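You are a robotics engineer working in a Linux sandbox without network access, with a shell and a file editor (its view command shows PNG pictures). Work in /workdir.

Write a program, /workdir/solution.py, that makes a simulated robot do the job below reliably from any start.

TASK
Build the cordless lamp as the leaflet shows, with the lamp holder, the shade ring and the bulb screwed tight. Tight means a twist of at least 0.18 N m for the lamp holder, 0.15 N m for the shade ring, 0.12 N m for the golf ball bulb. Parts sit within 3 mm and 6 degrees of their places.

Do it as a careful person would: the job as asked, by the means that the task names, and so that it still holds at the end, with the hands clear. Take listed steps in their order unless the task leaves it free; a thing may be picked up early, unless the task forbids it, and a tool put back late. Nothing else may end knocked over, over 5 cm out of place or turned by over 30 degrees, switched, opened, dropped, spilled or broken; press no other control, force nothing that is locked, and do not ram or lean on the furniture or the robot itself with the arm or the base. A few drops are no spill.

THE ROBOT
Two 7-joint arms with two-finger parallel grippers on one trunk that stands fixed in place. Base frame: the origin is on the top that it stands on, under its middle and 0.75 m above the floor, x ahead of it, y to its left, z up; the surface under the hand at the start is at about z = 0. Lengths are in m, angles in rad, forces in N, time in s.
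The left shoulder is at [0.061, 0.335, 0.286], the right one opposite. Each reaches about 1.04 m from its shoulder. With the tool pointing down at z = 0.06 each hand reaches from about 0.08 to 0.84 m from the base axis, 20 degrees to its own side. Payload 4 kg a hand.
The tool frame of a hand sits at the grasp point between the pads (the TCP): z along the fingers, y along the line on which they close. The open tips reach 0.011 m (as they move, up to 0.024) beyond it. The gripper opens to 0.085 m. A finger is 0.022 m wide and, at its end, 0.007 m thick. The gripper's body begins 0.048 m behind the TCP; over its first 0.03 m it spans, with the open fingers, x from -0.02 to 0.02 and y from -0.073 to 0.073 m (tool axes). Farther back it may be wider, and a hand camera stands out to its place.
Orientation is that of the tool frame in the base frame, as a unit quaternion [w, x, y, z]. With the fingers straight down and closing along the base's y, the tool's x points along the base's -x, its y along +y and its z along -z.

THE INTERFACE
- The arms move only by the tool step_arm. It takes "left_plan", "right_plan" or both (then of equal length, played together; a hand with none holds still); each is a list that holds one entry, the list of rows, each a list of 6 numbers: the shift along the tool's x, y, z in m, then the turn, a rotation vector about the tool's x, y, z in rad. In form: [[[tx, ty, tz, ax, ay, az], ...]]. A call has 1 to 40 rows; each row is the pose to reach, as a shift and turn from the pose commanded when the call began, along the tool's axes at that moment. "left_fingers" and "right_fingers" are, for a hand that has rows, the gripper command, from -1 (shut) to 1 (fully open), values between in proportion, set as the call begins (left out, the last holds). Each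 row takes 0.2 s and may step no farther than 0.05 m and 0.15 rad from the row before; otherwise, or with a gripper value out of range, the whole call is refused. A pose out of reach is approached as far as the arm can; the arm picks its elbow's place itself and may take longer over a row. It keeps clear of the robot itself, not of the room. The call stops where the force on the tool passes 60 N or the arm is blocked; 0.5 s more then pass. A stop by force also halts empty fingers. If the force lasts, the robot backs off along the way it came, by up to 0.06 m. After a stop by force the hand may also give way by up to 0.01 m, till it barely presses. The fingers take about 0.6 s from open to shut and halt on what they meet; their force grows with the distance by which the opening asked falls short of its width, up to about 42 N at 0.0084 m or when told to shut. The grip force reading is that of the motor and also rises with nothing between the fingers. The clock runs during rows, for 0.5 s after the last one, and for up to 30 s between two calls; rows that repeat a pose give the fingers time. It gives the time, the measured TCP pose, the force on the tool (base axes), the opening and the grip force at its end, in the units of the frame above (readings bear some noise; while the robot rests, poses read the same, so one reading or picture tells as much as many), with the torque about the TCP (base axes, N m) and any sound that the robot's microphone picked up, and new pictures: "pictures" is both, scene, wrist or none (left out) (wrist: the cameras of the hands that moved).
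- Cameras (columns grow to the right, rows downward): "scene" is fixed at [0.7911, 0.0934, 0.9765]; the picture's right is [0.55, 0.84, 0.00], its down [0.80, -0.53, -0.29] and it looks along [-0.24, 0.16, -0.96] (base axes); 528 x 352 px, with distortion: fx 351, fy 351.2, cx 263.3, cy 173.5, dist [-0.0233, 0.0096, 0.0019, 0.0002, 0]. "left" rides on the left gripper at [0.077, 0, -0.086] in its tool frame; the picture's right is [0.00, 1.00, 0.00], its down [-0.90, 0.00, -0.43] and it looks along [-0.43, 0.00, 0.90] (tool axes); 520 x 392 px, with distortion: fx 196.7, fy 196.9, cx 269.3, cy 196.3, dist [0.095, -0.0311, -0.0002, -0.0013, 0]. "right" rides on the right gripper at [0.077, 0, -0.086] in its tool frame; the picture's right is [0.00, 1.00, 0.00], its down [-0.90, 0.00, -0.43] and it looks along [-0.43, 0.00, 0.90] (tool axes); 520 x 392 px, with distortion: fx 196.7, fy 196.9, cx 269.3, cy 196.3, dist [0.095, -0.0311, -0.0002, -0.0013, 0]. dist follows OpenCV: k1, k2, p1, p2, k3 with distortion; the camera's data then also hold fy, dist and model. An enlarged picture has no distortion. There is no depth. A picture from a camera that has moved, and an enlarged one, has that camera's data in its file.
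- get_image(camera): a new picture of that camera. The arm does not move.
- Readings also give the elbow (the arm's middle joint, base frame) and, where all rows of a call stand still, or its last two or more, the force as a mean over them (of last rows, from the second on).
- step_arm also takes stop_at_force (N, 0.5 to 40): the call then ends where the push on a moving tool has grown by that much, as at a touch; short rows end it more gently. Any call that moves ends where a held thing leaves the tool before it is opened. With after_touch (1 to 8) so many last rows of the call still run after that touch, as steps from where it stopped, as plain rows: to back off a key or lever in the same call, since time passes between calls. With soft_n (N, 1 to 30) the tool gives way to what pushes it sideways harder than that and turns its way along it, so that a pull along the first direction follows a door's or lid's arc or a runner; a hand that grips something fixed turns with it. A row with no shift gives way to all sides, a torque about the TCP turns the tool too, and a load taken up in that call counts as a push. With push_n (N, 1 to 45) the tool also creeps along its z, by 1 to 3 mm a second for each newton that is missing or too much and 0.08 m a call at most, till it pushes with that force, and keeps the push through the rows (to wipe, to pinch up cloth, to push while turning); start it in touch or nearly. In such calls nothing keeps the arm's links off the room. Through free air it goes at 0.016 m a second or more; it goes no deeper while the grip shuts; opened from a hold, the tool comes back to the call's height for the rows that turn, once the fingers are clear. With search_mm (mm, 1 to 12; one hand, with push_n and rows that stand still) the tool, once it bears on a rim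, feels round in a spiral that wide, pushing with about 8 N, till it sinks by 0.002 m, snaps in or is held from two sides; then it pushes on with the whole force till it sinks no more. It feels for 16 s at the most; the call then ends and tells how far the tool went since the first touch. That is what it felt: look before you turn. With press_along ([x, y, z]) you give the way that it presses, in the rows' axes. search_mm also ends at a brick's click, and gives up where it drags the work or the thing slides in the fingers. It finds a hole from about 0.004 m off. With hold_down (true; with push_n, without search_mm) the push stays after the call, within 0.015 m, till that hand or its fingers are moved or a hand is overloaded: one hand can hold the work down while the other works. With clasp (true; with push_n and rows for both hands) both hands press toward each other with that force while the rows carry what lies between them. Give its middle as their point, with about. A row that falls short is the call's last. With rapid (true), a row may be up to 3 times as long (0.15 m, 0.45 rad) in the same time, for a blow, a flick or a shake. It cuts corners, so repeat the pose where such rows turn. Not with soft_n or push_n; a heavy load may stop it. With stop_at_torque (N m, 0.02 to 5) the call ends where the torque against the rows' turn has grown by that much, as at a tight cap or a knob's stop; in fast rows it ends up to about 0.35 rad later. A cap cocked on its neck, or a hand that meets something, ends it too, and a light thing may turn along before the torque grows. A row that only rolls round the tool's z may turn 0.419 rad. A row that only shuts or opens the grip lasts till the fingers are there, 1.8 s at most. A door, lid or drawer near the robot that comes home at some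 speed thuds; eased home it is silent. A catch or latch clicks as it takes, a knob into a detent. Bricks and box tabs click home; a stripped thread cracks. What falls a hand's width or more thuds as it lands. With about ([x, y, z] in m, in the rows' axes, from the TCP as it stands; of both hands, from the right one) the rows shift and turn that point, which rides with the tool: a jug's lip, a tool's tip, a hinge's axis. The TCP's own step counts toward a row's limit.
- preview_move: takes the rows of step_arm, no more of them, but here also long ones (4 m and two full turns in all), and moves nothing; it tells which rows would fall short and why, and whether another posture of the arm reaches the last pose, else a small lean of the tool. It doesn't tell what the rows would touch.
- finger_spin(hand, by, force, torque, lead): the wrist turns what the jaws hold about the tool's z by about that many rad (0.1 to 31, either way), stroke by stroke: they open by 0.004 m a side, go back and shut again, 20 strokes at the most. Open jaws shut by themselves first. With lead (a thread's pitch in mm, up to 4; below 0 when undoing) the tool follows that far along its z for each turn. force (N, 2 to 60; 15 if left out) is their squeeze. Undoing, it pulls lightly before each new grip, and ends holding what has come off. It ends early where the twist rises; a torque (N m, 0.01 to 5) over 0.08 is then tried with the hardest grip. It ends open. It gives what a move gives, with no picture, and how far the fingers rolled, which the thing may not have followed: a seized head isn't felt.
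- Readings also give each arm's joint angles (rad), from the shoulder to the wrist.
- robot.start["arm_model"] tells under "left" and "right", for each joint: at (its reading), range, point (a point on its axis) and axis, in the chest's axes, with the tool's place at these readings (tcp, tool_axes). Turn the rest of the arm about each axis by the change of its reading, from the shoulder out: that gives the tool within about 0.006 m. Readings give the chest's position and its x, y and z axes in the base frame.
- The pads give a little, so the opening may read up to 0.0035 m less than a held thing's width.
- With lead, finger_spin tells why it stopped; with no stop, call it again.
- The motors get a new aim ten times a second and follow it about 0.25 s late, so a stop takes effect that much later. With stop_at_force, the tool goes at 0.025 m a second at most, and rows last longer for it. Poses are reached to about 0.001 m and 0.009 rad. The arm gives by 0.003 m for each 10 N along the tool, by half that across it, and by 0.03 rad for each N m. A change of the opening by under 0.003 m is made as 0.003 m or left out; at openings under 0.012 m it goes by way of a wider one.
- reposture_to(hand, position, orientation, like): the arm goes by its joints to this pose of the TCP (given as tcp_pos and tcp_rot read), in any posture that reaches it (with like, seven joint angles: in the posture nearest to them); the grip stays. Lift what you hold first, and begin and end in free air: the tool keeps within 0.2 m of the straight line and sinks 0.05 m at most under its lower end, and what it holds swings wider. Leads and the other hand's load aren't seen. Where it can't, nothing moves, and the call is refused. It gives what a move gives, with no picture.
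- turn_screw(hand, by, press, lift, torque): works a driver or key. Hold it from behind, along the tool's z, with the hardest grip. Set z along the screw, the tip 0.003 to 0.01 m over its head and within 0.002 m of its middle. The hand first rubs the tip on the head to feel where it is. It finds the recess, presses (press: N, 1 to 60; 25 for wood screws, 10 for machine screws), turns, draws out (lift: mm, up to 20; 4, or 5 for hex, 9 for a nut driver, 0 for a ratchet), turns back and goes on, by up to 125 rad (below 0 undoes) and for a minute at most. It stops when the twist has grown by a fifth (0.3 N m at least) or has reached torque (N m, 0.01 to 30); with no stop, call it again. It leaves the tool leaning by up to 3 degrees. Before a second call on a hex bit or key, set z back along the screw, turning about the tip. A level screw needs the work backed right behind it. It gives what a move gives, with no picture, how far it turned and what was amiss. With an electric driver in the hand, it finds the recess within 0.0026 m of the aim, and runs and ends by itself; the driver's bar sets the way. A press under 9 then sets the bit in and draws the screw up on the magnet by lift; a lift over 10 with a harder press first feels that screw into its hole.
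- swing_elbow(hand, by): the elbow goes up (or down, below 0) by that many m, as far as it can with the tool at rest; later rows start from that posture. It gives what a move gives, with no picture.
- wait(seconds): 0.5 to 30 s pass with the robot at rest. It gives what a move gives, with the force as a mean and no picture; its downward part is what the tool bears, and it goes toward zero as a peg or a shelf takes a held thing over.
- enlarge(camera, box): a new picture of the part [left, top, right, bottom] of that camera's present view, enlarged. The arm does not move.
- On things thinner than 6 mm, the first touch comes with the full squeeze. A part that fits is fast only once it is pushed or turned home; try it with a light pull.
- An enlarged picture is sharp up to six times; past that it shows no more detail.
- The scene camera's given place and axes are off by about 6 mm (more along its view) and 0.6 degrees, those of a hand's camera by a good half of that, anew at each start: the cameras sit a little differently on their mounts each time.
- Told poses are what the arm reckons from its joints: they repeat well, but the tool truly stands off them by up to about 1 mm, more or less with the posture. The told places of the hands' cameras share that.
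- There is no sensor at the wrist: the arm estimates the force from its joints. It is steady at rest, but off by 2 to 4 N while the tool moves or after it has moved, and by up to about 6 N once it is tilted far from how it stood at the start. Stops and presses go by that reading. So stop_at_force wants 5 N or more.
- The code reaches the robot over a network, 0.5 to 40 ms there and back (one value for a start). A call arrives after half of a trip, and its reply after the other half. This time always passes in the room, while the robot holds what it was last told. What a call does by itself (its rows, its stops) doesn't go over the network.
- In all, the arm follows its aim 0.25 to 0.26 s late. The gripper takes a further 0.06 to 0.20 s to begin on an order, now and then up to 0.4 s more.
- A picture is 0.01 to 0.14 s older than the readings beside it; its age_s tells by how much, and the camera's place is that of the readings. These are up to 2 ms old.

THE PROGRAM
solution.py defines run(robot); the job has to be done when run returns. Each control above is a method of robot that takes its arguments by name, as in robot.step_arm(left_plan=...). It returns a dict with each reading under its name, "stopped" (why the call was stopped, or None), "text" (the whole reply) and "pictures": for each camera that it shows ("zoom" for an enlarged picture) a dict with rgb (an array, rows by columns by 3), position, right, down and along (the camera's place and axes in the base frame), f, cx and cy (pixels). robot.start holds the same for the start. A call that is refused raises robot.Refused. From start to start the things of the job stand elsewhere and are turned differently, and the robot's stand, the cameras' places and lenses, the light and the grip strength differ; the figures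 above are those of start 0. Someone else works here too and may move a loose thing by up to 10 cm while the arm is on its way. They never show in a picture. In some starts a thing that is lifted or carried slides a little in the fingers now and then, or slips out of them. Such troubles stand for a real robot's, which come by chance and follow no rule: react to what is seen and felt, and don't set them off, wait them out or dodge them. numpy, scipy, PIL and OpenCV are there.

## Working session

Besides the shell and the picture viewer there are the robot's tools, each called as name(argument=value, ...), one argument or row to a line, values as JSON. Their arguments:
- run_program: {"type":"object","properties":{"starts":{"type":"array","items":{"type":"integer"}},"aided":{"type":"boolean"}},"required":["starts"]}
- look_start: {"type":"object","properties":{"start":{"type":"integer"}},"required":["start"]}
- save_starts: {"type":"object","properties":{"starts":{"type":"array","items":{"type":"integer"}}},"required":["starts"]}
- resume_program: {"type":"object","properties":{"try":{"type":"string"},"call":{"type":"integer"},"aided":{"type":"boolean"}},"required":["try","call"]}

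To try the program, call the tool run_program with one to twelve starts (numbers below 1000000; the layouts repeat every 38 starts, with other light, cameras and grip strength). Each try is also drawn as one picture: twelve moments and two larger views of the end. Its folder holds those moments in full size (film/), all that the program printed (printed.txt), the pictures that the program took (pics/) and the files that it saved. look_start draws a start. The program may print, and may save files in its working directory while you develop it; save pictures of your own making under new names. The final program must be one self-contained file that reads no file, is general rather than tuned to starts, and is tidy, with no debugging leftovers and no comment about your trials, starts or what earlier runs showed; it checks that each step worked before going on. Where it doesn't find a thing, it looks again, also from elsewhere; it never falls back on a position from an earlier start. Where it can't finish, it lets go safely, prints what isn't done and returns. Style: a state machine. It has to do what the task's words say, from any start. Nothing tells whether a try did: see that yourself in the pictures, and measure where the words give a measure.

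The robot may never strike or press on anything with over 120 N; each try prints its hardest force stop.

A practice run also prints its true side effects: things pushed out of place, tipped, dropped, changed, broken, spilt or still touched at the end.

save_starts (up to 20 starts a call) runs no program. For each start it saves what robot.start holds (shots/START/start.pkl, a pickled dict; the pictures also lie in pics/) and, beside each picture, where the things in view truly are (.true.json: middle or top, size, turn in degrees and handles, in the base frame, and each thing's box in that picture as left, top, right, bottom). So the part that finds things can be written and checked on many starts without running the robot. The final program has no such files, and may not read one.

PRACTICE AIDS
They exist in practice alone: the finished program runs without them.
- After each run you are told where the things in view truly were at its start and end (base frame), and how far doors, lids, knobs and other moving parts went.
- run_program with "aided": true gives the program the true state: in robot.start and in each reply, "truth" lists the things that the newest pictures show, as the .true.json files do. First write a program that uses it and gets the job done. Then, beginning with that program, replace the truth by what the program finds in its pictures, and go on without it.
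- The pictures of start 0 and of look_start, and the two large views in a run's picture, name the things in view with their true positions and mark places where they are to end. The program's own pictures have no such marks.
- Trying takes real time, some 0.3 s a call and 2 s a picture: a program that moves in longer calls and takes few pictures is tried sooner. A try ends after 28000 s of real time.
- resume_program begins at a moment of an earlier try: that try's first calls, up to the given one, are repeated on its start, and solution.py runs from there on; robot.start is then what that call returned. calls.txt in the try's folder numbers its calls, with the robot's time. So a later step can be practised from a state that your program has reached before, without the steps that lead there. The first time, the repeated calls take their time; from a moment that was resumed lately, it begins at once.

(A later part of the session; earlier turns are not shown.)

run_program(
  starts=[11,20,22,23,24,25,26,27,28,29,30,31],
  aided=true,
)

```text
start 11: the program ran to its end; ended at 1000 s after 524 calls; force stops 0; side effects: none; picture: runs/023_start11/film.png
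truly, at the start (base frame, m): lamp base middle [0.403, 0.167, 0.114], turned 19.0 degrees; foot collar middle [0.592, 0.117, 0.014], turned 120.0 degrees; large crystal ball middle [0.523, -0.109, 0.031], turned -105.0 degrees; spacer middle [0.684, -0.027, 0.011], turned 64.0 degrees; medium crystal ball middle [0.615, -0.044, 0.027], turned -176.0 degrees; spacer middle [0.425, 0.025, 0.011], turned 120.0 degrees; small crystal ball middle [0.489, 0.075, 0.022], turned -85.0 degrees; neck sleeve middle [0.63, 0.052, 0.017], turned 120.0 degrees; drum shade middle [0.262, 0.399, 0.05], turned 59.0 degrees; lamp holder middle [0.447, 0.385, 0.034], turned 122.0 degrees; shade ring middle [0.405, 0.453, 0.013], turned 122.0 degrees; golf ball bulb middle [0.394, 0.522, 0.022], turned -177.0 degrees; lamp shade tray middle [0.32, 0.4, 0.012], turned 122.0 degrees; cordless lamp leaflet middle [0.167, 0.061, 0.133], turned 119.0 degrees; lamp stem tray middle [0.543, 0.001, 0.008], turned 120.0 degrees
truly, at the end (base frame, m): lamp base middle [0.404, 0.167, 0.114], turned -26.0 degrees; foot collar middle [0.405, 0.167, 0.029], turned 17.0 degrees; large crystal ball middle [0.405, 0.168, 0.064], turned -172.0 degrees; medium crystal ball middle [0.405, 0.167, 0.123], turned 126.0 degrees; spacer middle [0.404, 0.168, 0.096], turned -126.0 degrees; small crystal ball middle [0.405, 0.167, 0.174], turned 13.0 degrees; neck sleeve middle [0.405, 0.168, 0.203], turned 36.0 degrees; drum shade middle [0.403, 0.166, 0.262], turned -147.0 degrees; lamp holder middle [0.404, 0.167, 0.244], turned -36.0 degrees; shade ring middle [0.404, 0.167, 0.26], turned -100.0 degrees; golf ball bulb middle [0.404, 0.167, 0.282], turned 134.0 degrees
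The lamp is built.
done 11 sim 999.7 real 2301 again {'10:FIND': 2, '10:GRASP': 2, '10:SET_DOWN': 1, '10:ALIGN': 2}

start 20: the program ran to its end; ended at 918 s after 489 calls; force stops 0; side effects: none; picture: runs/023_start20/film.png
truly, at the start (base frame, m): lamp base middle [0.418, 0.299, 0.114], turned 43.0 degrees; foot collar middle [0.606, 0.271, 0.014], turned 140.0 degrees; large crystal ball middle [0.556, 0.034, 0.031], turned 178.0 degrees; spacer middle [0.716, 0.145, 0.011], turned -34.0 degrees; medium crystal ball middle [0.624, 0.149, 0.027], turned -89.0 degrees; spacer middle [0.481, 0.128, 0.011], turned 140.0 degrees; small crystal ball middle [0.57, 0.199, 0.022], turned -153.0 degrees; neck sleeve middle [0.763, 0.134, 0.012], turned 75.0 degrees; drum shade middle [0.212, 0.463, 0.05], turned -30.0 degrees; lamp holder middle [0.379, 0.498, 0.034], turned 141.0 degrees; shade ring middle [0.317, 0.548, 0.013], turned 141.0 degrees; golf ball bulb middle [0.254, 0.598, 0.032], turned 141.0 degrees; cordless lamp leaflet middle [0.239, 0.065, 0.133], turned 141.0 degrees; lamp shade tray middle [0.254, 0.47, 0.012], turned 141.0 degrees; lamp stem tray middle [0.6, 0.146, 0.008], turned 140.0 degrees
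truly, at the end (base frame, m): lamp base middle [0.421, 0.3, 0.114], turned -12.0 degrees; foot collar middle [0.421, 0.301, 0.029], turned 32.0 degrees; large crystal ball middle [0.421, 0.3, 0.064], turned 94.0 degrees; medium crystal ball middle [0.421, 0.301, 0.123], turned 171.0 degrees; spacer middle [0.421, 0.3, 0.096], turned 151.0 degrees; small crystal ball middle [0.421, 0.301, 0.174], turned 139.0 degrees; neck sleeve middle [0.42, 0.3, 0.203], turned -22.0 degrees; drum shade middle [0.422, 0.3, 0.262], turned -17.0 degrees; lamp holder middle [0.421, 0.3, 0.244], turned -10.0 degrees; shade ring middle [0.421, 0.3, 0.26], turned 96.0 degrees; golf ball bulb middle [0.421, 0.3, 0.282], turned 71.0 degrees
The lamp is built.
done 11 sim 918.4 real 2118 again {}

start 22: the program ran to its end; ended at 975 s after 524 calls; force stops 0; side effects: none; picture: runs/023_start22/film.png
truly, at the start (base frame, m): lamp base middle [0.398, 0.194, 0.114], turned -151.0 degrees; foot collar middle [0.611, 0.155, 0.014], turned 124.0 degrees; large crystal ball middle [0.533, -0.094, 0.031], turned 41.0 degrees; spacer middle [0.698, 0.027, 0.011], turned 124.0 degrees; medium crystal ball middle [0.574, 0.022, 0.027], turned -79.0 degrees; spacer middle [0.451, 0.052, 0.011], turned 124.0 degrees; small crystal ball middle [0.534, 0.226, 0.017], turned 54.0 degrees; neck sleeve middle [0.702, -0.038, 0.012], turned -104.0 degrees; drum shade middle [0.275, 0.436, 0.05], turned -24.0 degrees; lamp holder middle [0.455, 0.424, 0.034], turned 124.0 degrees; shade ring middle [0.41, 0.491, 0.013], turned 124.0 degrees; golf ball bulb middle [0.4, 0.549, 0.021], turned -148.0 degrees; cordless lamp leaflet middle [0.185, 0.073, 0.133], turned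 118.0 degrees; lamp shade tray middle [0.328, 0.434, 0.012], turned 124.0 degrees; lamp stem tray middle [0.57, 0.037, 0.008], turned 124.0 degrees
truly, at the end (base frame, m): lamp base middle [0.4, 0.193, 0.114], turned 149.0 degrees; foot collar middle [0.4, 0.192, 0.029], turned 17.0 degrees; large crystal ball middle [0.401, 0.193, 0.064], turned -67.0 degrees; spacer middle [0.4, 0.192, 0.151], turned 10.0 degrees; medium crystal ball middle [0.4, 0.193, 0.123], turned -143.0 degrees; spacer middle [0.4, 0.193, 0.096], turned 65.0 degrees; small crystal ball middle [0.401, 0.192, 0.174], turned -45.0 degrees; neck sleeve middle [0.401, 0.193, 0.203], turned 149.0 degrees; drum shade middle [0.399, 0.193, 0.262], turned 28.0 degrees; lamp holder middle [0.4, 0.193, 0.244], turned 122.0 degrees; shade ring middle [0.4, 0.193, 0.26], turned 79.0 degrees; golf ball bulb middle [0.4, 0.193, 0.282], turned -178.0 degrees
The lamp is built.
done 11 sim 974.9 real 2294 again {'10:ALIGN': 2}

start 23: the program ran to its end; ended at 1045 s after 522 calls; force stops 0; side effects: none; picture: runs/023_start23/film.png
truly, at the start (base frame, m): lamp base middle [0.352, -0.253, 0.114], turned 126.0 degrees; foot collar middle [0.424, -0.464, 0.014], turned 57.0 degrees; large crystal ball middle [0.185, -0.462, 0.031], turned 106.0 degrees; spacer middle [0.342, -0.517, 0.011], turned -6.0 degrees; medium crystal ball middle [0.292, -0.472, 0.027], turned -50.0 degrees; spacer middle [0.267, -0.356, 0.011], turned 57.0 degrees; small crystal ball middle [0.496, -0.315, 0.017], turned -170.0 degrees; neck sleeve middle [0.404, -0.549, 0.017], turned 61.0 degrees; drum shade middle [0.566, -0.025, 0.05], turned -50.0 degrees; lamp holder middle [0.614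, -0.209, 0.034], turned 55.0 degrees; shade ring middle [0.659, -0.143, 0.013], turned 55.0 degrees; golf ball bulb middle [0.717, -0.114, 0.023], turned 171.0 degrees; lamp stem tray middle [0.299, -0.472, 0.008], turned 57.0 degrees; cordless lamp leaflet middle [0.206, -0.057, 0.133], turned 50.0 degrees; lamp shade tray middle [0.577, -0.086, 0.012], turned 55.0 degrees; teal shorts middle [0.598, 0.214, 0.036], its own corners (two of the hem, then the upper outer ends) [[0.537, 0.199, 0.006], [0.637, 0.149, 0.006], [0.637, 0.12, 0.03], [0.509, 0.166, 0.01]], the middle of its top edge [0.661, 0.156, 0.05], 19% lying open
truly, at the end (base frame, m): lamp base middle [0.354, -0.251, 0.114], turned 89.0 degrees; foot collar middle [0.355, -0.251, 0.029], turned 44.0 degrees; large crystal ball middle [0.355, -0.251, 0.064], turned -18.0 degrees; spacer middle [0.355, -0.252, 0.151], turned -128.0 degrees; medium crystal ball middle [0.353, -0.251, 0.123], turned 170.0 degrees; spacer middle [0.355, -0.251, 0.096], turned 32.0 degrees; small crystal ball middle [0.355, -0.251, 0.174], turned -6.0 degrees; neck sleeve middle [0.354, -0.252, 0.203], turned -138.0 degrees; drum shade middle [0.355, -0.251, 0.262], turned -28.0 degrees; lamp holder middle [0.354, -0.251, 0.244], turned 43.0 degrees; shade ring middle [0.354, -0.251, 0.26], turned 34.0 degrees; golf ball bulb middle [0.354, -0.251, 0.282], turned -161.0 degrees
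The lamp is built.
done 11 sim 1045.3 real 2419 again {'10:ALIGN': 2}

start 24: the program ran to its end; ended at 1041 s after 551 calls; force stops 0; side effects: none; picture: runs/023_start24/film.png
truly, at the start (base frame, m): lamp base middle [0.456, -0.308, 0.114], turned -146.0 degrees; foot collar middle [0.444, -0.479, 0.014], turned 55.0 degrees; large crystal ball middle [0.224, -0.406, 0.031], turned -126.0 degrees; spacer middle [0.323, -0.588, 0.011], turned 28.0 degrees; medium crystal ball middle [0.343, -0.498, 0.027], turned -135.0 degrees; spacer middle [0.29, -0.367, 0.011], turned 55.0 degrees; small crystal ball middle [0.382, -0.424, 0.022], turned -79.0 degrees; neck sleeve middle [0.321, -0.639, 0.012], turned 20.0 degrees; drum shade middle [0.563, -0.04, 0.05], turned 131.0 degrees; lamp holder middle [0.64, -0.232, 0.034], turned 54.0 degrees; shade ring middle [0.645, -0.158, 0.013], turned -126.0 degrees; golf ball bulb middle [0.698, -0.09, 0.023], turned 122.0 degrees; lamp stem tray middle [0.319, -0.484, 0.008], turned 55.0 degrees; cordless lamp leaflet middle [0.22, -0.093, 0.133], turned 56.0 degrees; lamp shade tray middle [0.606, -0.108, 0.012], turned 54.0 degrees; teal shorts middle [0.634, 0.194, 0.036], its own corners (two of the hem, then the upper outer ends) [[0.573, 0.18, 0.006], [0.672, 0.128, 0.006], [0.671, 0.1, 0.03], [0.544, 0.148, 0.01]], the middle of its top edge [0.697, 0.135, 0.05], 19% lying open
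truly, at the end (base frame, m): lamp base middle [0.462, -0.308, 0.114], turned 158.0 degrees; foot collar middle [0.462, -0.307, 0.029], turned -125.0 degrees; large crystal ball middle [0.462, -0.308, 0.064], turned 98.0 degrees; medium crystal ball middle [0.462, -0.309, 0.123], turned 37.0 degrees; spacer middle [0.462, -0.307, 0.096], turned 45.0 degrees; small crystal ball middle [0.462, -0.308, 0.174], turned -95.0 degrees; neck sleeve middle [0.462, -0.308, 0.203], turned 21.0 degrees; drum shade middle [0.463, -0.309, 0.262], turned 156.0 degrees; lamp holder middle [0.462, -0.308, 0.244], turned 115.0 degrees; shade ring middle [0.462, -0.308, 0.26], turned -91.0 degrees; golf ball bulb middle [0.462, -0.308, 0.282], turned -149.0 degrees
The lamp is built.
done 11 sim 1040.9 real 2442 again {'1:ALIGN': 2, '9:FIND': 3, '9:GRASP': 2, '10:ALIGN': 2}

start 25: the program ran to its end; ended at 957 s after 518 calls; force stops 0; side effects: none; picture: runs/023_start25/film.png
truly, at the start (base frame, m): lamp base middle [0.496, 0.287, 0.114], turned 44.0 degrees; foot collar middle [0.685, 0.238, 0.014], turned 129.0 degrees; large crystal ball middle [0.582, 0.022, 0.031], turned -155.0 degrees; spacer middle [0.748, 0.132, 0.011], turned -112.0 degrees; medium crystal ball middle [0.653, 0.12, 0.027], turned -141.0 degrees; spacer middle [0.535, 0.122, 0.011], turned 129.0 degrees; small crystal ball middle [0.595, 0.165, 0.022], turned -87.0 degrees; neck sleeve middle [0.733, 0.18, 0.017], turned 129.0 degrees; drum shade middle [0.323, 0.42, 0.05], turned 136.0 degrees; lamp holder middle [0.488, 0.477, 0.034], turned 136.0 degrees; shade ring middle [0.348, 0.564, 0.013], turned -15.0 degrees; golf ball bulb middle [0.366, 0.613, 0.022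], turned -110.0 degrees; cordless lamp leaflet middle [0.249, 0.132, 0.133], turned 132.0 degrees; lamp shade tray middle [0.361, 0.46, 0.012], turned 136.0 degrees; lamp stem tray middle [0.655, 0.116, 0.008], turned 129.0 degrees
truly, at the end (base frame, m): lamp base middle [0.5, 0.288, 0.114], turned -3.0 degrees; foot collar middle [0.501, 0.288, 0.029], turned 53.0 degrees; large crystal ball middle [0.5, 0.288, 0.064], turned 170.0 degrees; spacer middle [0.5, 0.289, 0.151], turned -163.0 degrees; medium crystal ball middle [0.501, 0.288, 0.123], turned 115.0 degrees; spacer middle [0.5, 0.288, 0.096], turned 36.0 degrees; small crystal ball middle [0.501, 0.289, 0.174], turned -114.0 degrees; neck sleeve middle [0.5, 0.289, 0.203], turned 81.0 degrees; drum shade middle [0.5, 0.287, 0.262], turned -124.0 degrees; lamp holder middle [0.5, 0.288, 0.244], turned -65.0 degrees; shade ring middle [0.5, 0.288, 0.26], turned 152.0 degrees; golf ball bulb middle [0.5, 0.288, 0.282], turned -24.0 degrees; cordless lamp leaflet middle [0.249, 0.132, 0.133], turned 132.0 degrees
The lamp is built.
done 11 sim 956.6 real 2255 again {'10:ALIGN': 2}

start 26: the program ran to its end; ended at 1024 s after 537 calls; force stops 0; side effects: none; picture: runs/023_start26/film.png
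truly, at the start (base frame, m): lamp base middle [0.43, 0.288, 0.114], turned 145.0 degrees; foot collar middle [0.656, 0.317, 0.014], turned 139.0 degrees; large crystal ball middle [0.56, 0.103, 0.031], turned 125.0 degrees; spacer middle [0.714, 0.21, 0.011], turned -133.0 degrees; medium crystal ball middle [0.654, 0.061, 0.027], turned 146.0 degrees; spacer middle [0.528, 0.177, 0.011], turned 139.0 degrees; small crystal ball middle [0.558, 0.231, 0.022], turned 132.0 degrees; neck sleeve middle [0.757, 0.277, 0.017], turned -87.0 degrees; drum shade middle [0.256, 0.475, 0.05], turned -89.0 degrees; lamp holder middle [0.437, 0.537, 0.034], turned 139.0 degrees; shade ring middle [0.395, 0.589, 0.013], turned -162.0 degrees; golf ball bulb middle [0.356, 0.647, 0.023], turned -58.0 degrees; cordless lamp leaflet middle [0.259, 0.132, 0.133], turned 133.0 degrees; lamp shade tray middle [0.311, 0.514, 0.012], turned 139.0 degrees; lamp stem tray middle [0.648, 0.192, 0.008], turned 139.0 degrees
truly, at the end (base frame, m): lamp base middle [0.432, 0.288, 0.114], turned 93.0 degrees; foot collar middle [0.433, 0.287, 0.029], turned 24.0 degrees; large crystal ball middle [0.433, 0.287, 0.064], turned 84.0 degrees; spacer middle [0.433, 0.288, 0.151], turned 88.0 degrees; medium crystal ball middle [0.433, 0.288, 0.123], turned 47.0 degrees; spacer middle [0.433, 0.287, 0.096], turned -116.0 degrees; small crystal ball middle [0.432, 0.288, 0.174], turned -148.0 degrees; neck sleeve middle [0.433, 0.288, 0.203], turned 85.0 degrees; drum shade middle [0.432, 0.287, 0.262], turned -25.0 degrees; lamp holder middle [0.432, 0.288, 0.244], turned 76.0 degrees; shade ring middle [0.432, 0.288, 0.26], turned 139.0 degrees; golf ball bulb middle [0.432, 0.288, 0.282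], turned 174.0 degrees; cordless lamp leaflet middle [0.259, 0.132, 0.133], turned 133.0 degrees
The lamp is built.
done 11 sim 1023.6 real 2316 again {'8:FIND': 2, '8:GRASP': 2, '8:ALIGN': 2, '8:RECOVER': 1, '10:FIND': 2, '10:GRASP': 2, '10:ALIGN': 2}

start 27: the program ran to its end; ended at 1045 s after 536 calls; force stops 0; side effects: none; picture: runs/023_start27/film.png
truly, at the start (base frame, m): lamp base middle [0.483, -0.485, 0.114], turned -80.0 degrees; foot collar middle [0.4, -0.614, 0.014], turned 37.0 degrees; large crystal ball middle [0.18, -0.555, 0.031], turned 63.0 degrees; spacer middle [0.263, -0.679, 0.011], turned 179.0 degrees; medium crystal ball middle [0.28, -0.601, 0.027], turned 31.0 degrees; spacer middle [0.29, -0.459, 0.011], turned 37.0 degrees; small crystal ball middle [0.326, -0.504, 0.022], turned -162.0 degrees; neck sleeve middle [0.243, -0.754, 0.012], turned -125.0 degrees; drum shade middle [0.627, -0.271, 0.05], turned 35.0 degrees; lamp holder middle [0.652, -0.444, 0.034], turned 35.0 degrees; shade ring middle [0.714, -0.358, 0.013], turned -154.0 degrees; golf ball bulb middle [0.774, -0.319, 0.023], turned 119.0 degrees; cordless lamp leaflet middle [0.317, -0.173, 0.133], turned 40.0 degrees; lamp stem tray middle [0.28, -0.579, 0.008], turned 37.0 degrees
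truly, at the end (base frame, m): lamp base middle [0.485, -0.485, 0.114], turned -114.0 degrees; large crystal ball middle [0.486, -0.485, 0.064], turned -35.0 degrees; medium crystal ball middle [0.485, -0.485, 0.123], turned -118.0 degrees; spacer middle [0.485, -0.486, 0.096], turned -155.0 degrees; small crystal ball middle [0.485, -0.485, 0.174], turned -161.0 degrees; neck sleeve middle [0.485, -0.485, 0.203], turned -95.0 degrees; drum shade middle [0.486, -0.486, 0.262], turned 123.0 degrees; lamp holder middle [0.485, -0.485, 0.244], turned -116.0 degrees; shade ring middle [0.485, -0.485, 0.26], turned -29.0 degrees; golf ball bulb middle [0.485, -0.485, 0.282], turned -41.0 degrees; cordless lamp leaflet middle [0.317, -0.173, 0.133], turned 40.0 degrees
The lamp is built.
done 11 sim 1045.5 real 2336 again {'6:FIND': 3, '6:GRASP': 2, '10:ALIGN': 2}

start 28: the program ran to its end; ended at 1010 s after 530 calls; force stops 0; side effects: none; picture: runs/023_start28/film.png
truly, at the start (base frame, m): lamp base middle [0.397, -0.441, 0.114], turned -73.0 degrees; foot collar middle [0.315, -0.587, 0.014], turned 42.0 degrees; large crystal ball middle [0.132, -0.495, 0.031], turned 42.0 degrees; spacer middle [0.201, -0.636, 0.011], turned 20.0 degrees; medium crystal ball middle [0.102, -0.599, 0.027], turned 102.0 degrees; spacer middle [0.191, -0.442, 0.011], turned 42.0 degrees; small crystal ball middle [0.218, -0.493, 0.022], turned -63.0 degrees; neck sleeve middle [0.186, -0.76, 0.012], turned -53.0 degrees; drum shade middle [0.502, -0.213, 0.05], turned 41.0 degrees; lamp holder middle [0.544, -0.383, 0.034], turned 41.0 degrees; shade ring middle [0.632, -0.353, 0.013], turned -19.0 degrees; golf ball bulb middle [0.628, -0.262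, 0.023], turned 138.0 degrees; cordless lamp leaflet middle [0.255, -0.105, 0.133], turned 34.0 degrees; lamp shade tray middle [0.538, -0.255, 0.012], turned 41.0 degrees; lamp stem tray middle [0.192, -0.562, 0.008], turned 42.0 degrees; teal shorts middle [0.658, 0.023, 0.036], its own corners (two of the hem, then the upper outer ends) [[0.595, 0.024, 0.006], [0.679, -0.05, 0.006], [0.671, -0.078, 0.03], [0.559, -0.001, 0.01]], the middle of its top edge [0.704, -0.05, 0.05], 19% lying open
truly, at the end (base frame, m): lamp base middle [0.396, -0.444, 0.114], turned -119.0 degrees; foot collar middle [0.396, -0.444, 0.029], turned 15.0 degrees; large crystal ball middle [0.396, -0.443, 0.064], turned -31.0 degrees; medium crystal ball middle [0.397, -0.443, 0.123], turned 104.0 degrees; spacer middle [0.397, -0.444, 0.096], turned -52.0 degrees; small crystal ball middle [0.397, -0.443, 0.174], turned -113.0 degrees; neck sleeve middle [0.397, -0.444, 0.203], turned -79.0 degrees; drum shade middle [0.396, -0.442, 0.262], turned 1.0 degrees; lamp holder middle [0.396, -0.444, 0.244], turned -129.0 degrees; shade ring middle [0.396, -0.444, 0.26], turned -146.0 degrees; golf ball bulb middle [0.396, -0.444, 0.282], turned 52.0 degrees
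The lamp is built.
done 11 sim 1010.2 real 2279 again {'1:ALIGN': 2, '1:LOWER': 2, '10:ALIGN': 2}

start 29: the program ran to its end; ended at 1014 s after 535 calls; force stops 0; side effects: none; picture: runs/023_start29/film.png
truly, at the start (base frame, m): lamp base middle [0.456, 0.314, 0.114], turned -30.0 degrees; foot collar middle [0.645, 0.338, 0.014], turned 146.0 degrees; large crystal ball middle [0.652, 0.131, 0.031], turned -125.0 degrees; spacer middle [0.774, 0.251, 0.011], turned 146.0 degrees; medium crystal ball middle [0.737, 0.199, 0.027], turned 78.0 degrees; spacer middle [0.535, 0.182, 0.011], turned 146.0 degrees; small crystal ball middle [0.598, 0.205, 0.022], turned 35.0 degrees; neck sleeve middle [0.775, 0.323, 0.012], turned 118.0 degrees; drum shade middle [0.243, 0.426, 0.05], turned -89.0 degrees; lamp holder middle [0.4, 0.529, 0.034], turned 146.0 degrees; shade ring middle [0.333, 0.573, 0.013], turned 146.0 degrees; golf ball bulb middle [0.239, 0.604, 0.023], turned 142.0 degrees; cordless lamp leaflet middle [0.272, 0.112, 0.133], turned 141.0 degrees; lamp shade tray middle [0.278, 0.49, 0.012], turned 146.0 degrees; lamp stem tray middle [0.652, 0.213, 0.008], turned 146.0 degrees
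truly, at the end (base frame, m): lamp base middle [0.455, 0.313, 0.114], turned -42.0 degrees; foot collar middle [0.455, 0.313, 0.029], turned 85.0 degrees; large crystal ball middle [0.454, 0.312, 0.064], turned -178.0 degrees; spacer middle [0.456, 0.313, 0.151], turned 42.0 degrees; medium crystal ball middle [0.455, 0.313, 0.123], turned 63.0 degrees; spacer middle [0.454, 0.312, 0.096], turned -175.0 degrees; small crystal ball middle [0.456, 0.313, 0.174], turned 26.0 degrees; neck sleeve middle [0.456, 0.312, 0.203], turned -38.0 degrees; drum shade middle [0.455, 0.314, 0.262], turned 72.0 degrees; lamp holder middle [0.455, 0.313, 0.244], turned -60.0 degrees; shade ring middle [0.455, 0.313, 0.26], turned -140.0 degrees; golf ball bulb middle [0.455, 0.313, 0.282], turned 46.0 degrees
The lamp is built.
done 11 sim 1014.0 real 2310 again {'10:FIND': 2, '10:GRASP': 2, '10:ALIGN': 2}

start 30: the program ran to its end; ended at 992 s after 513 calls; force stops 0; side effects: none; picture: runs/023_start30/film.png
truly, at the start (base frame, m): lamp base middle [0.486, 0.279, 0.114], turned -53.0 degrees; foot collar middle [0.63, 0.217, 0.014], turned 134.0 degrees; large crystal ball middle [0.581, 0.081, 0.031], turned 143.0 degrees; spacer middle [0.667, 0.116, 0.011], turned -22.0 degrees; medium crystal ball middle [0.648, 0.011, 0.027], turned -18.0 degrees; spacer middle [0.49, 0.089, 0.011], turned 134.0 degrees; small crystal ball middle [0.532, 0.148, 0.022], turned -57.0 degrees; neck sleeve middle [0.762, 0.047, 0.012], turned 17.0 degrees; drum shade middle [0.268, 0.428, 0.05], turned 30.0 degrees; lamp holder middle [0.442, 0.457, 0.034], turned 137.0 degrees; shade ring middle [0.383, 0.512, 0.013], turned 137.0 degrees; golf ball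 bulb middle [0.368, 0.587, 0.023], turned -89.0 degrees; parcel label middle [0.661, -0.623, 0.125], turned -136.0 degrees; storm peg middle [0.701, -0.666, 0.243], turned -130.0 degrees; peg tray middle [0.722, -0.687, 0.237], turned -136.0 degrees; label feeder middle [0.679, -0.642, 0.088], turned -136.0 degrees
truly, at the end (base frame, m): lamp base middle [0.486, 0.278, 0.114], turned -61.0 degrees; foot collar middle [0.486, 0.279, 0.029], turned 103.0 degrees; large crystal ball middle [0.486, 0.277, 0.064], turned -46.0 degrees; medium crystal ball middle [0.486, 0.279, 0.123], turned -38.0 degrees; spacer middle [0.485, 0.278, 0.096], turned 107.0 degrees; small crystal ball middle [0.486, 0.277, 0.174], turned -113.0 degrees; neck sleeve middle [0.485, 0.278, 0.203], turned -26.0 degrees; drum shade middle [0.486, 0.278, 0.262], turned -179.0 degrees; lamp holder middle [0.486, 0.278, 0.244], turned 177.0 degrees; shade ring middle [0.486, 0.278, 0.26], turned 55.0 degrees; golf ball bulb middle [0.486, 0.278, 0.282], turned -58.0 degrees
The lamp is built.
done 11 sim 992.3 real 2258 again {'10:ALIGN': 2}

start 31: the program ran to its end; ended at 1037 s after 525 calls; force stops 0; side effects: none; picture: runs/023_start31/film.png
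truly, at the start (base frame, m): lamp base middle [0.374, -0.273, 0.114], turned -63.0 degrees; foot collar middle [0.415, -0.496, 0.014], turned 52.0 degrees; large crystal ball middle [0.193, -0.46, 0.031], turned -64.0 degrees; spacer middle [0.339, -0.586, 0.011], turned -42.0 degrees; medium crystal ball middle [0.301, -0.546, 0.027], turned 154.0 degrees; spacer middle [0.268, -0.376, 0.011], turned 52.0 degrees; small crystal ball middle [0.358, -0.466, 0.022], turned -165.0 degrees; neck sleeve middle [0.421, -0.597, 0.012], turned -74.0 degrees; drum shade middle [0.545, -0.057, 0.05], turned 167.0 degrees; lamp holder middle [0.617, -0.253, 0.034], turned 53.0 degrees; shade ring middle [0.685, -0.206, 0.013], turned 94.0 degrees; golf ball bulb middle [0.716, -0.153, 0.022], turned -115.0 degrees; cordless lamp leaflet middle [0.23, -0.096, 0.133], turned 53.0 degrees; lamp stem tray middle [0.29, -0.494, 0.008], turned 52.0 degrees; lamp shade tray middle [0.585, -0.129, 0.012], turned 53.0 degrees
truly, at the end (base frame, m): lamp base middle [0.377, -0.27, 0.114], turned -118.0 degrees; foot collar middle [0.378, -0.27, 0.029], turned 62.0 degrees; large crystal ball middle [0.377, -0.269, 0.064], turned -128.0 degrees; spacer middle [0.377, -0.27, 0.151], turned 139.0 degrees; medium crystal ball middle [0.377, -0.27, 0.123], turned 4.0 degrees; spacer middle [0.377, -0.271, 0.096], turned 22.0 degrees; small crystal ball middle [0.377, -0.27, 0.174], turned 144.0 degrees; neck sleeve middle [0.377, -0.27, 0.203], turned 178.0 degrees; drum shade middle [0.376, -0.27, 0.262], turned 122.0 degrees; lamp holder middle [0.377, -0.27, 0.244], turned -90.0 degrees; shade ring middle [0.377, -0.27, 0.26], turned -140.0 degrees; golf ball bulb middle [0.377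, -0.27, 0.282], turned 15.0 degrees
The lamp is built.
done 11 sim 1036.6 real 2370 again {'10:ALIGN': 2}
```

```bash
cd /workdir && python3 tw.py 023 2>&1 | tail -60; wc -l src/*.py; cat mk.sh
```

```text
start11
   holder base 6 lder 51 | 0 0.04 0.03 0.08 0.18 0.31 0.46 0.48 @26.13
   e ring base 14 lder 55 ring 9 shade 1 | 0.04 -0.07 -0.07 0.04 0.08 0.22 0.33 @19.35
   l bulb base 25 lder 56 ring 9 bulb 2 shade -1 |  -0.01 0.05 0.04 0.29 0.14 0.24 0.39 @16.21
start20
   holder base 6 lder 50 |  -0.06 0.05 0.09 0.07 0.34 0.44 0.53 @26.13
   e ring base 24 lder 57 ring 10 shade -4 | 0.04 -0.01 0.02 -0.01 0.18 0.30 0.42 @19.60
   l bulb base 25 lder 58 ring 9 bulb 0 shade -5 | -0.10 0.02 -0.02 0.18 0.28 0.35 0.28 @16.21
start22
   holder base 27 lder 49 | 3 0.08 0.19 0.31 0.38 0.41 0.34 0.49 @26.63
   e ring base 11 lder 55 ring 8 shade -1 | .01 -0.04 -0.09 -0.03 0.09 0.38 0.34 @19.35
   l bulb base 22 lder 55 ring 8 bulb 0 shade -1 | 7 0.03 0.03 0.02 0.12 0.22 0.39 0.33 @16.21
start23
   holder base 16 lder 55 | 3 0.04 0.14 0.31 0.41 0.32 0.39 0.52 @26.63
   e ring base 3 lder 56 ring 9 shade 4 | 0.08 0.02 -0.03 -0.01 0.04 0.36 0.35 @19.35
   l bulb base 18 lder 57 ring 9 bulb 0 shade 3 | 2 0.12 0.03 0.03 0.06 0.17 0.31 0.47 @16.21
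start24
   holder base 27 lder 49 | 0 0.21 0.30 0.40 0.37 0.38 0.33 0.51 @26.88
   e ring base 8 lder 54 ring 9 shade -2 | -0.05 -0.07 0.06 0.03 0.33 0.22 0.28 @19.60
   l bulb base 21 lder 55 ring 9 bulb -1 shade -2 |  0.00 0.01 -0.04 0.15 0.26 0.08 0.25 @16.21
start25
   holder base 26 lder 45 | 4 0.19 0.30 0.25 0.47 0.35 0.35 0.48 @26.88
   e ring base 0 lder 50 ring 8 shade 0 | 0.07 0.02 -0.02 -0.03 0.29 0.15 0.23 @19.60
   l bulb base 21 lder 50 ring 8 bulb 0 shade -1 | -0.01 0.13 -0.02 0.15 0.08 0.21 0.28 @16.21
start26
   holder base 10 lder 50 | 3 0.02 0.03 0.02 0.06 0.33 0.48 0.54 @26.13
   e ring base 16 lder 52 ring 8 shade 3 |  0.01 0.08 0.05 -0.03 0.09 0.24 0.28 @19.35
   l bulb base 26 lder 53 ring 8 bulb 0 shade 2 |  0.02 -0.04 0.01 0.18 0.18 0.21 0.38 @16.21
start27
   holder base 10 lder 46 | 0 0.11 0.31 0.28 0.34 0.48 0.31 0.39 @26.63
   e ring base 4 lder 49 ring 8 shade 2 |  0.00 0.04 -0.02 0.04 0.11 0.27 0.33 @19.35
   l bulb base 20 lder 55 ring 8 bulb 0 shade -3 |  -0.07 0.09 0.07 0.18 0.19 0.41 0.42 @16.21
start28
   holder base 14 lder 49 | 8 0.00 0.12 0.19 0.30 0.43 0.42 0.43 @26.38
   e ring base 13 lder 53 ring 9 shade 1 | .04 -0.01 -0.07 -0.08 0.20 0.25 0.41 @19.35
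   l bulb base 20 lder 54 ring 9 bulb 0 shade 0 |  0.05 -0.03 0.05 0.09 0.18 0.29 0.32 @16.21
start29
   holder base 1 lder 42 | 0 0.16 0.20 0.24 0.30 0.27 0.26 0.28 @26.88
   e ring base 1 lder 44 ring 7 shade 3 | -0.02 -0.05 0.05 0.17 0.18 0.23 0.23 @19.85
   l bulb base 10 lder 53 ring 7 bulb 0 shade -6 | 7 0.01 0.06 0.01 0.15 0.17 0.28 0.35 @16.21
start30
   holder base 1 lder 51 |  0.04 -0.08 0.06 0.08 0.28 0.41 0.51 @26.13
   e ring base 1 lder 51 ring 8 shade 4 | 0.05 -0.03 0.09 -0.03 0.14 0.25 0.30 @19.60
   l bulb base 6 lder 52 ring 9 bulb 0 shade 2 |  0.09 0.17 0.07 -0.02 0.17 0.28 0.37 @16.21
start31
   holder base 27 lder 47 |  -0.02 0.14 0.27 0.27 0.39 0.41 0.49 @26.63
   e ring base 12 lder 52 ring 8 shade 1 | 6 0.06 0.07 0.07 0.08 0.11 0.28 0.36 @19.35
   l bulb base 16 lder 53 ring 8 bulb -1 shade 0 | 4 0.01 0.08 0.03 0.12 0.18 0.32 0.34 @16.21
  100 src/p0.py
  186 src/p1.py
  483 src/p2.py
  345 src/p3.py
  606 src/p4.py
 1720 total
#!/bin/sh
# mk.sh [stop_after]: development build; mk.sh final: plain build
cd /workdir
cat src/p0.py src/p1.py src/p2.py src/p3.py src/p4.py > solution.py
if [ "$1" != final ]; then cat dev.py >> solution.py; echo "STOP_AFTER = ${1:-99}" >> solution.py; fi
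python3 -m py_compile solution.py && wc -l solution.py
```

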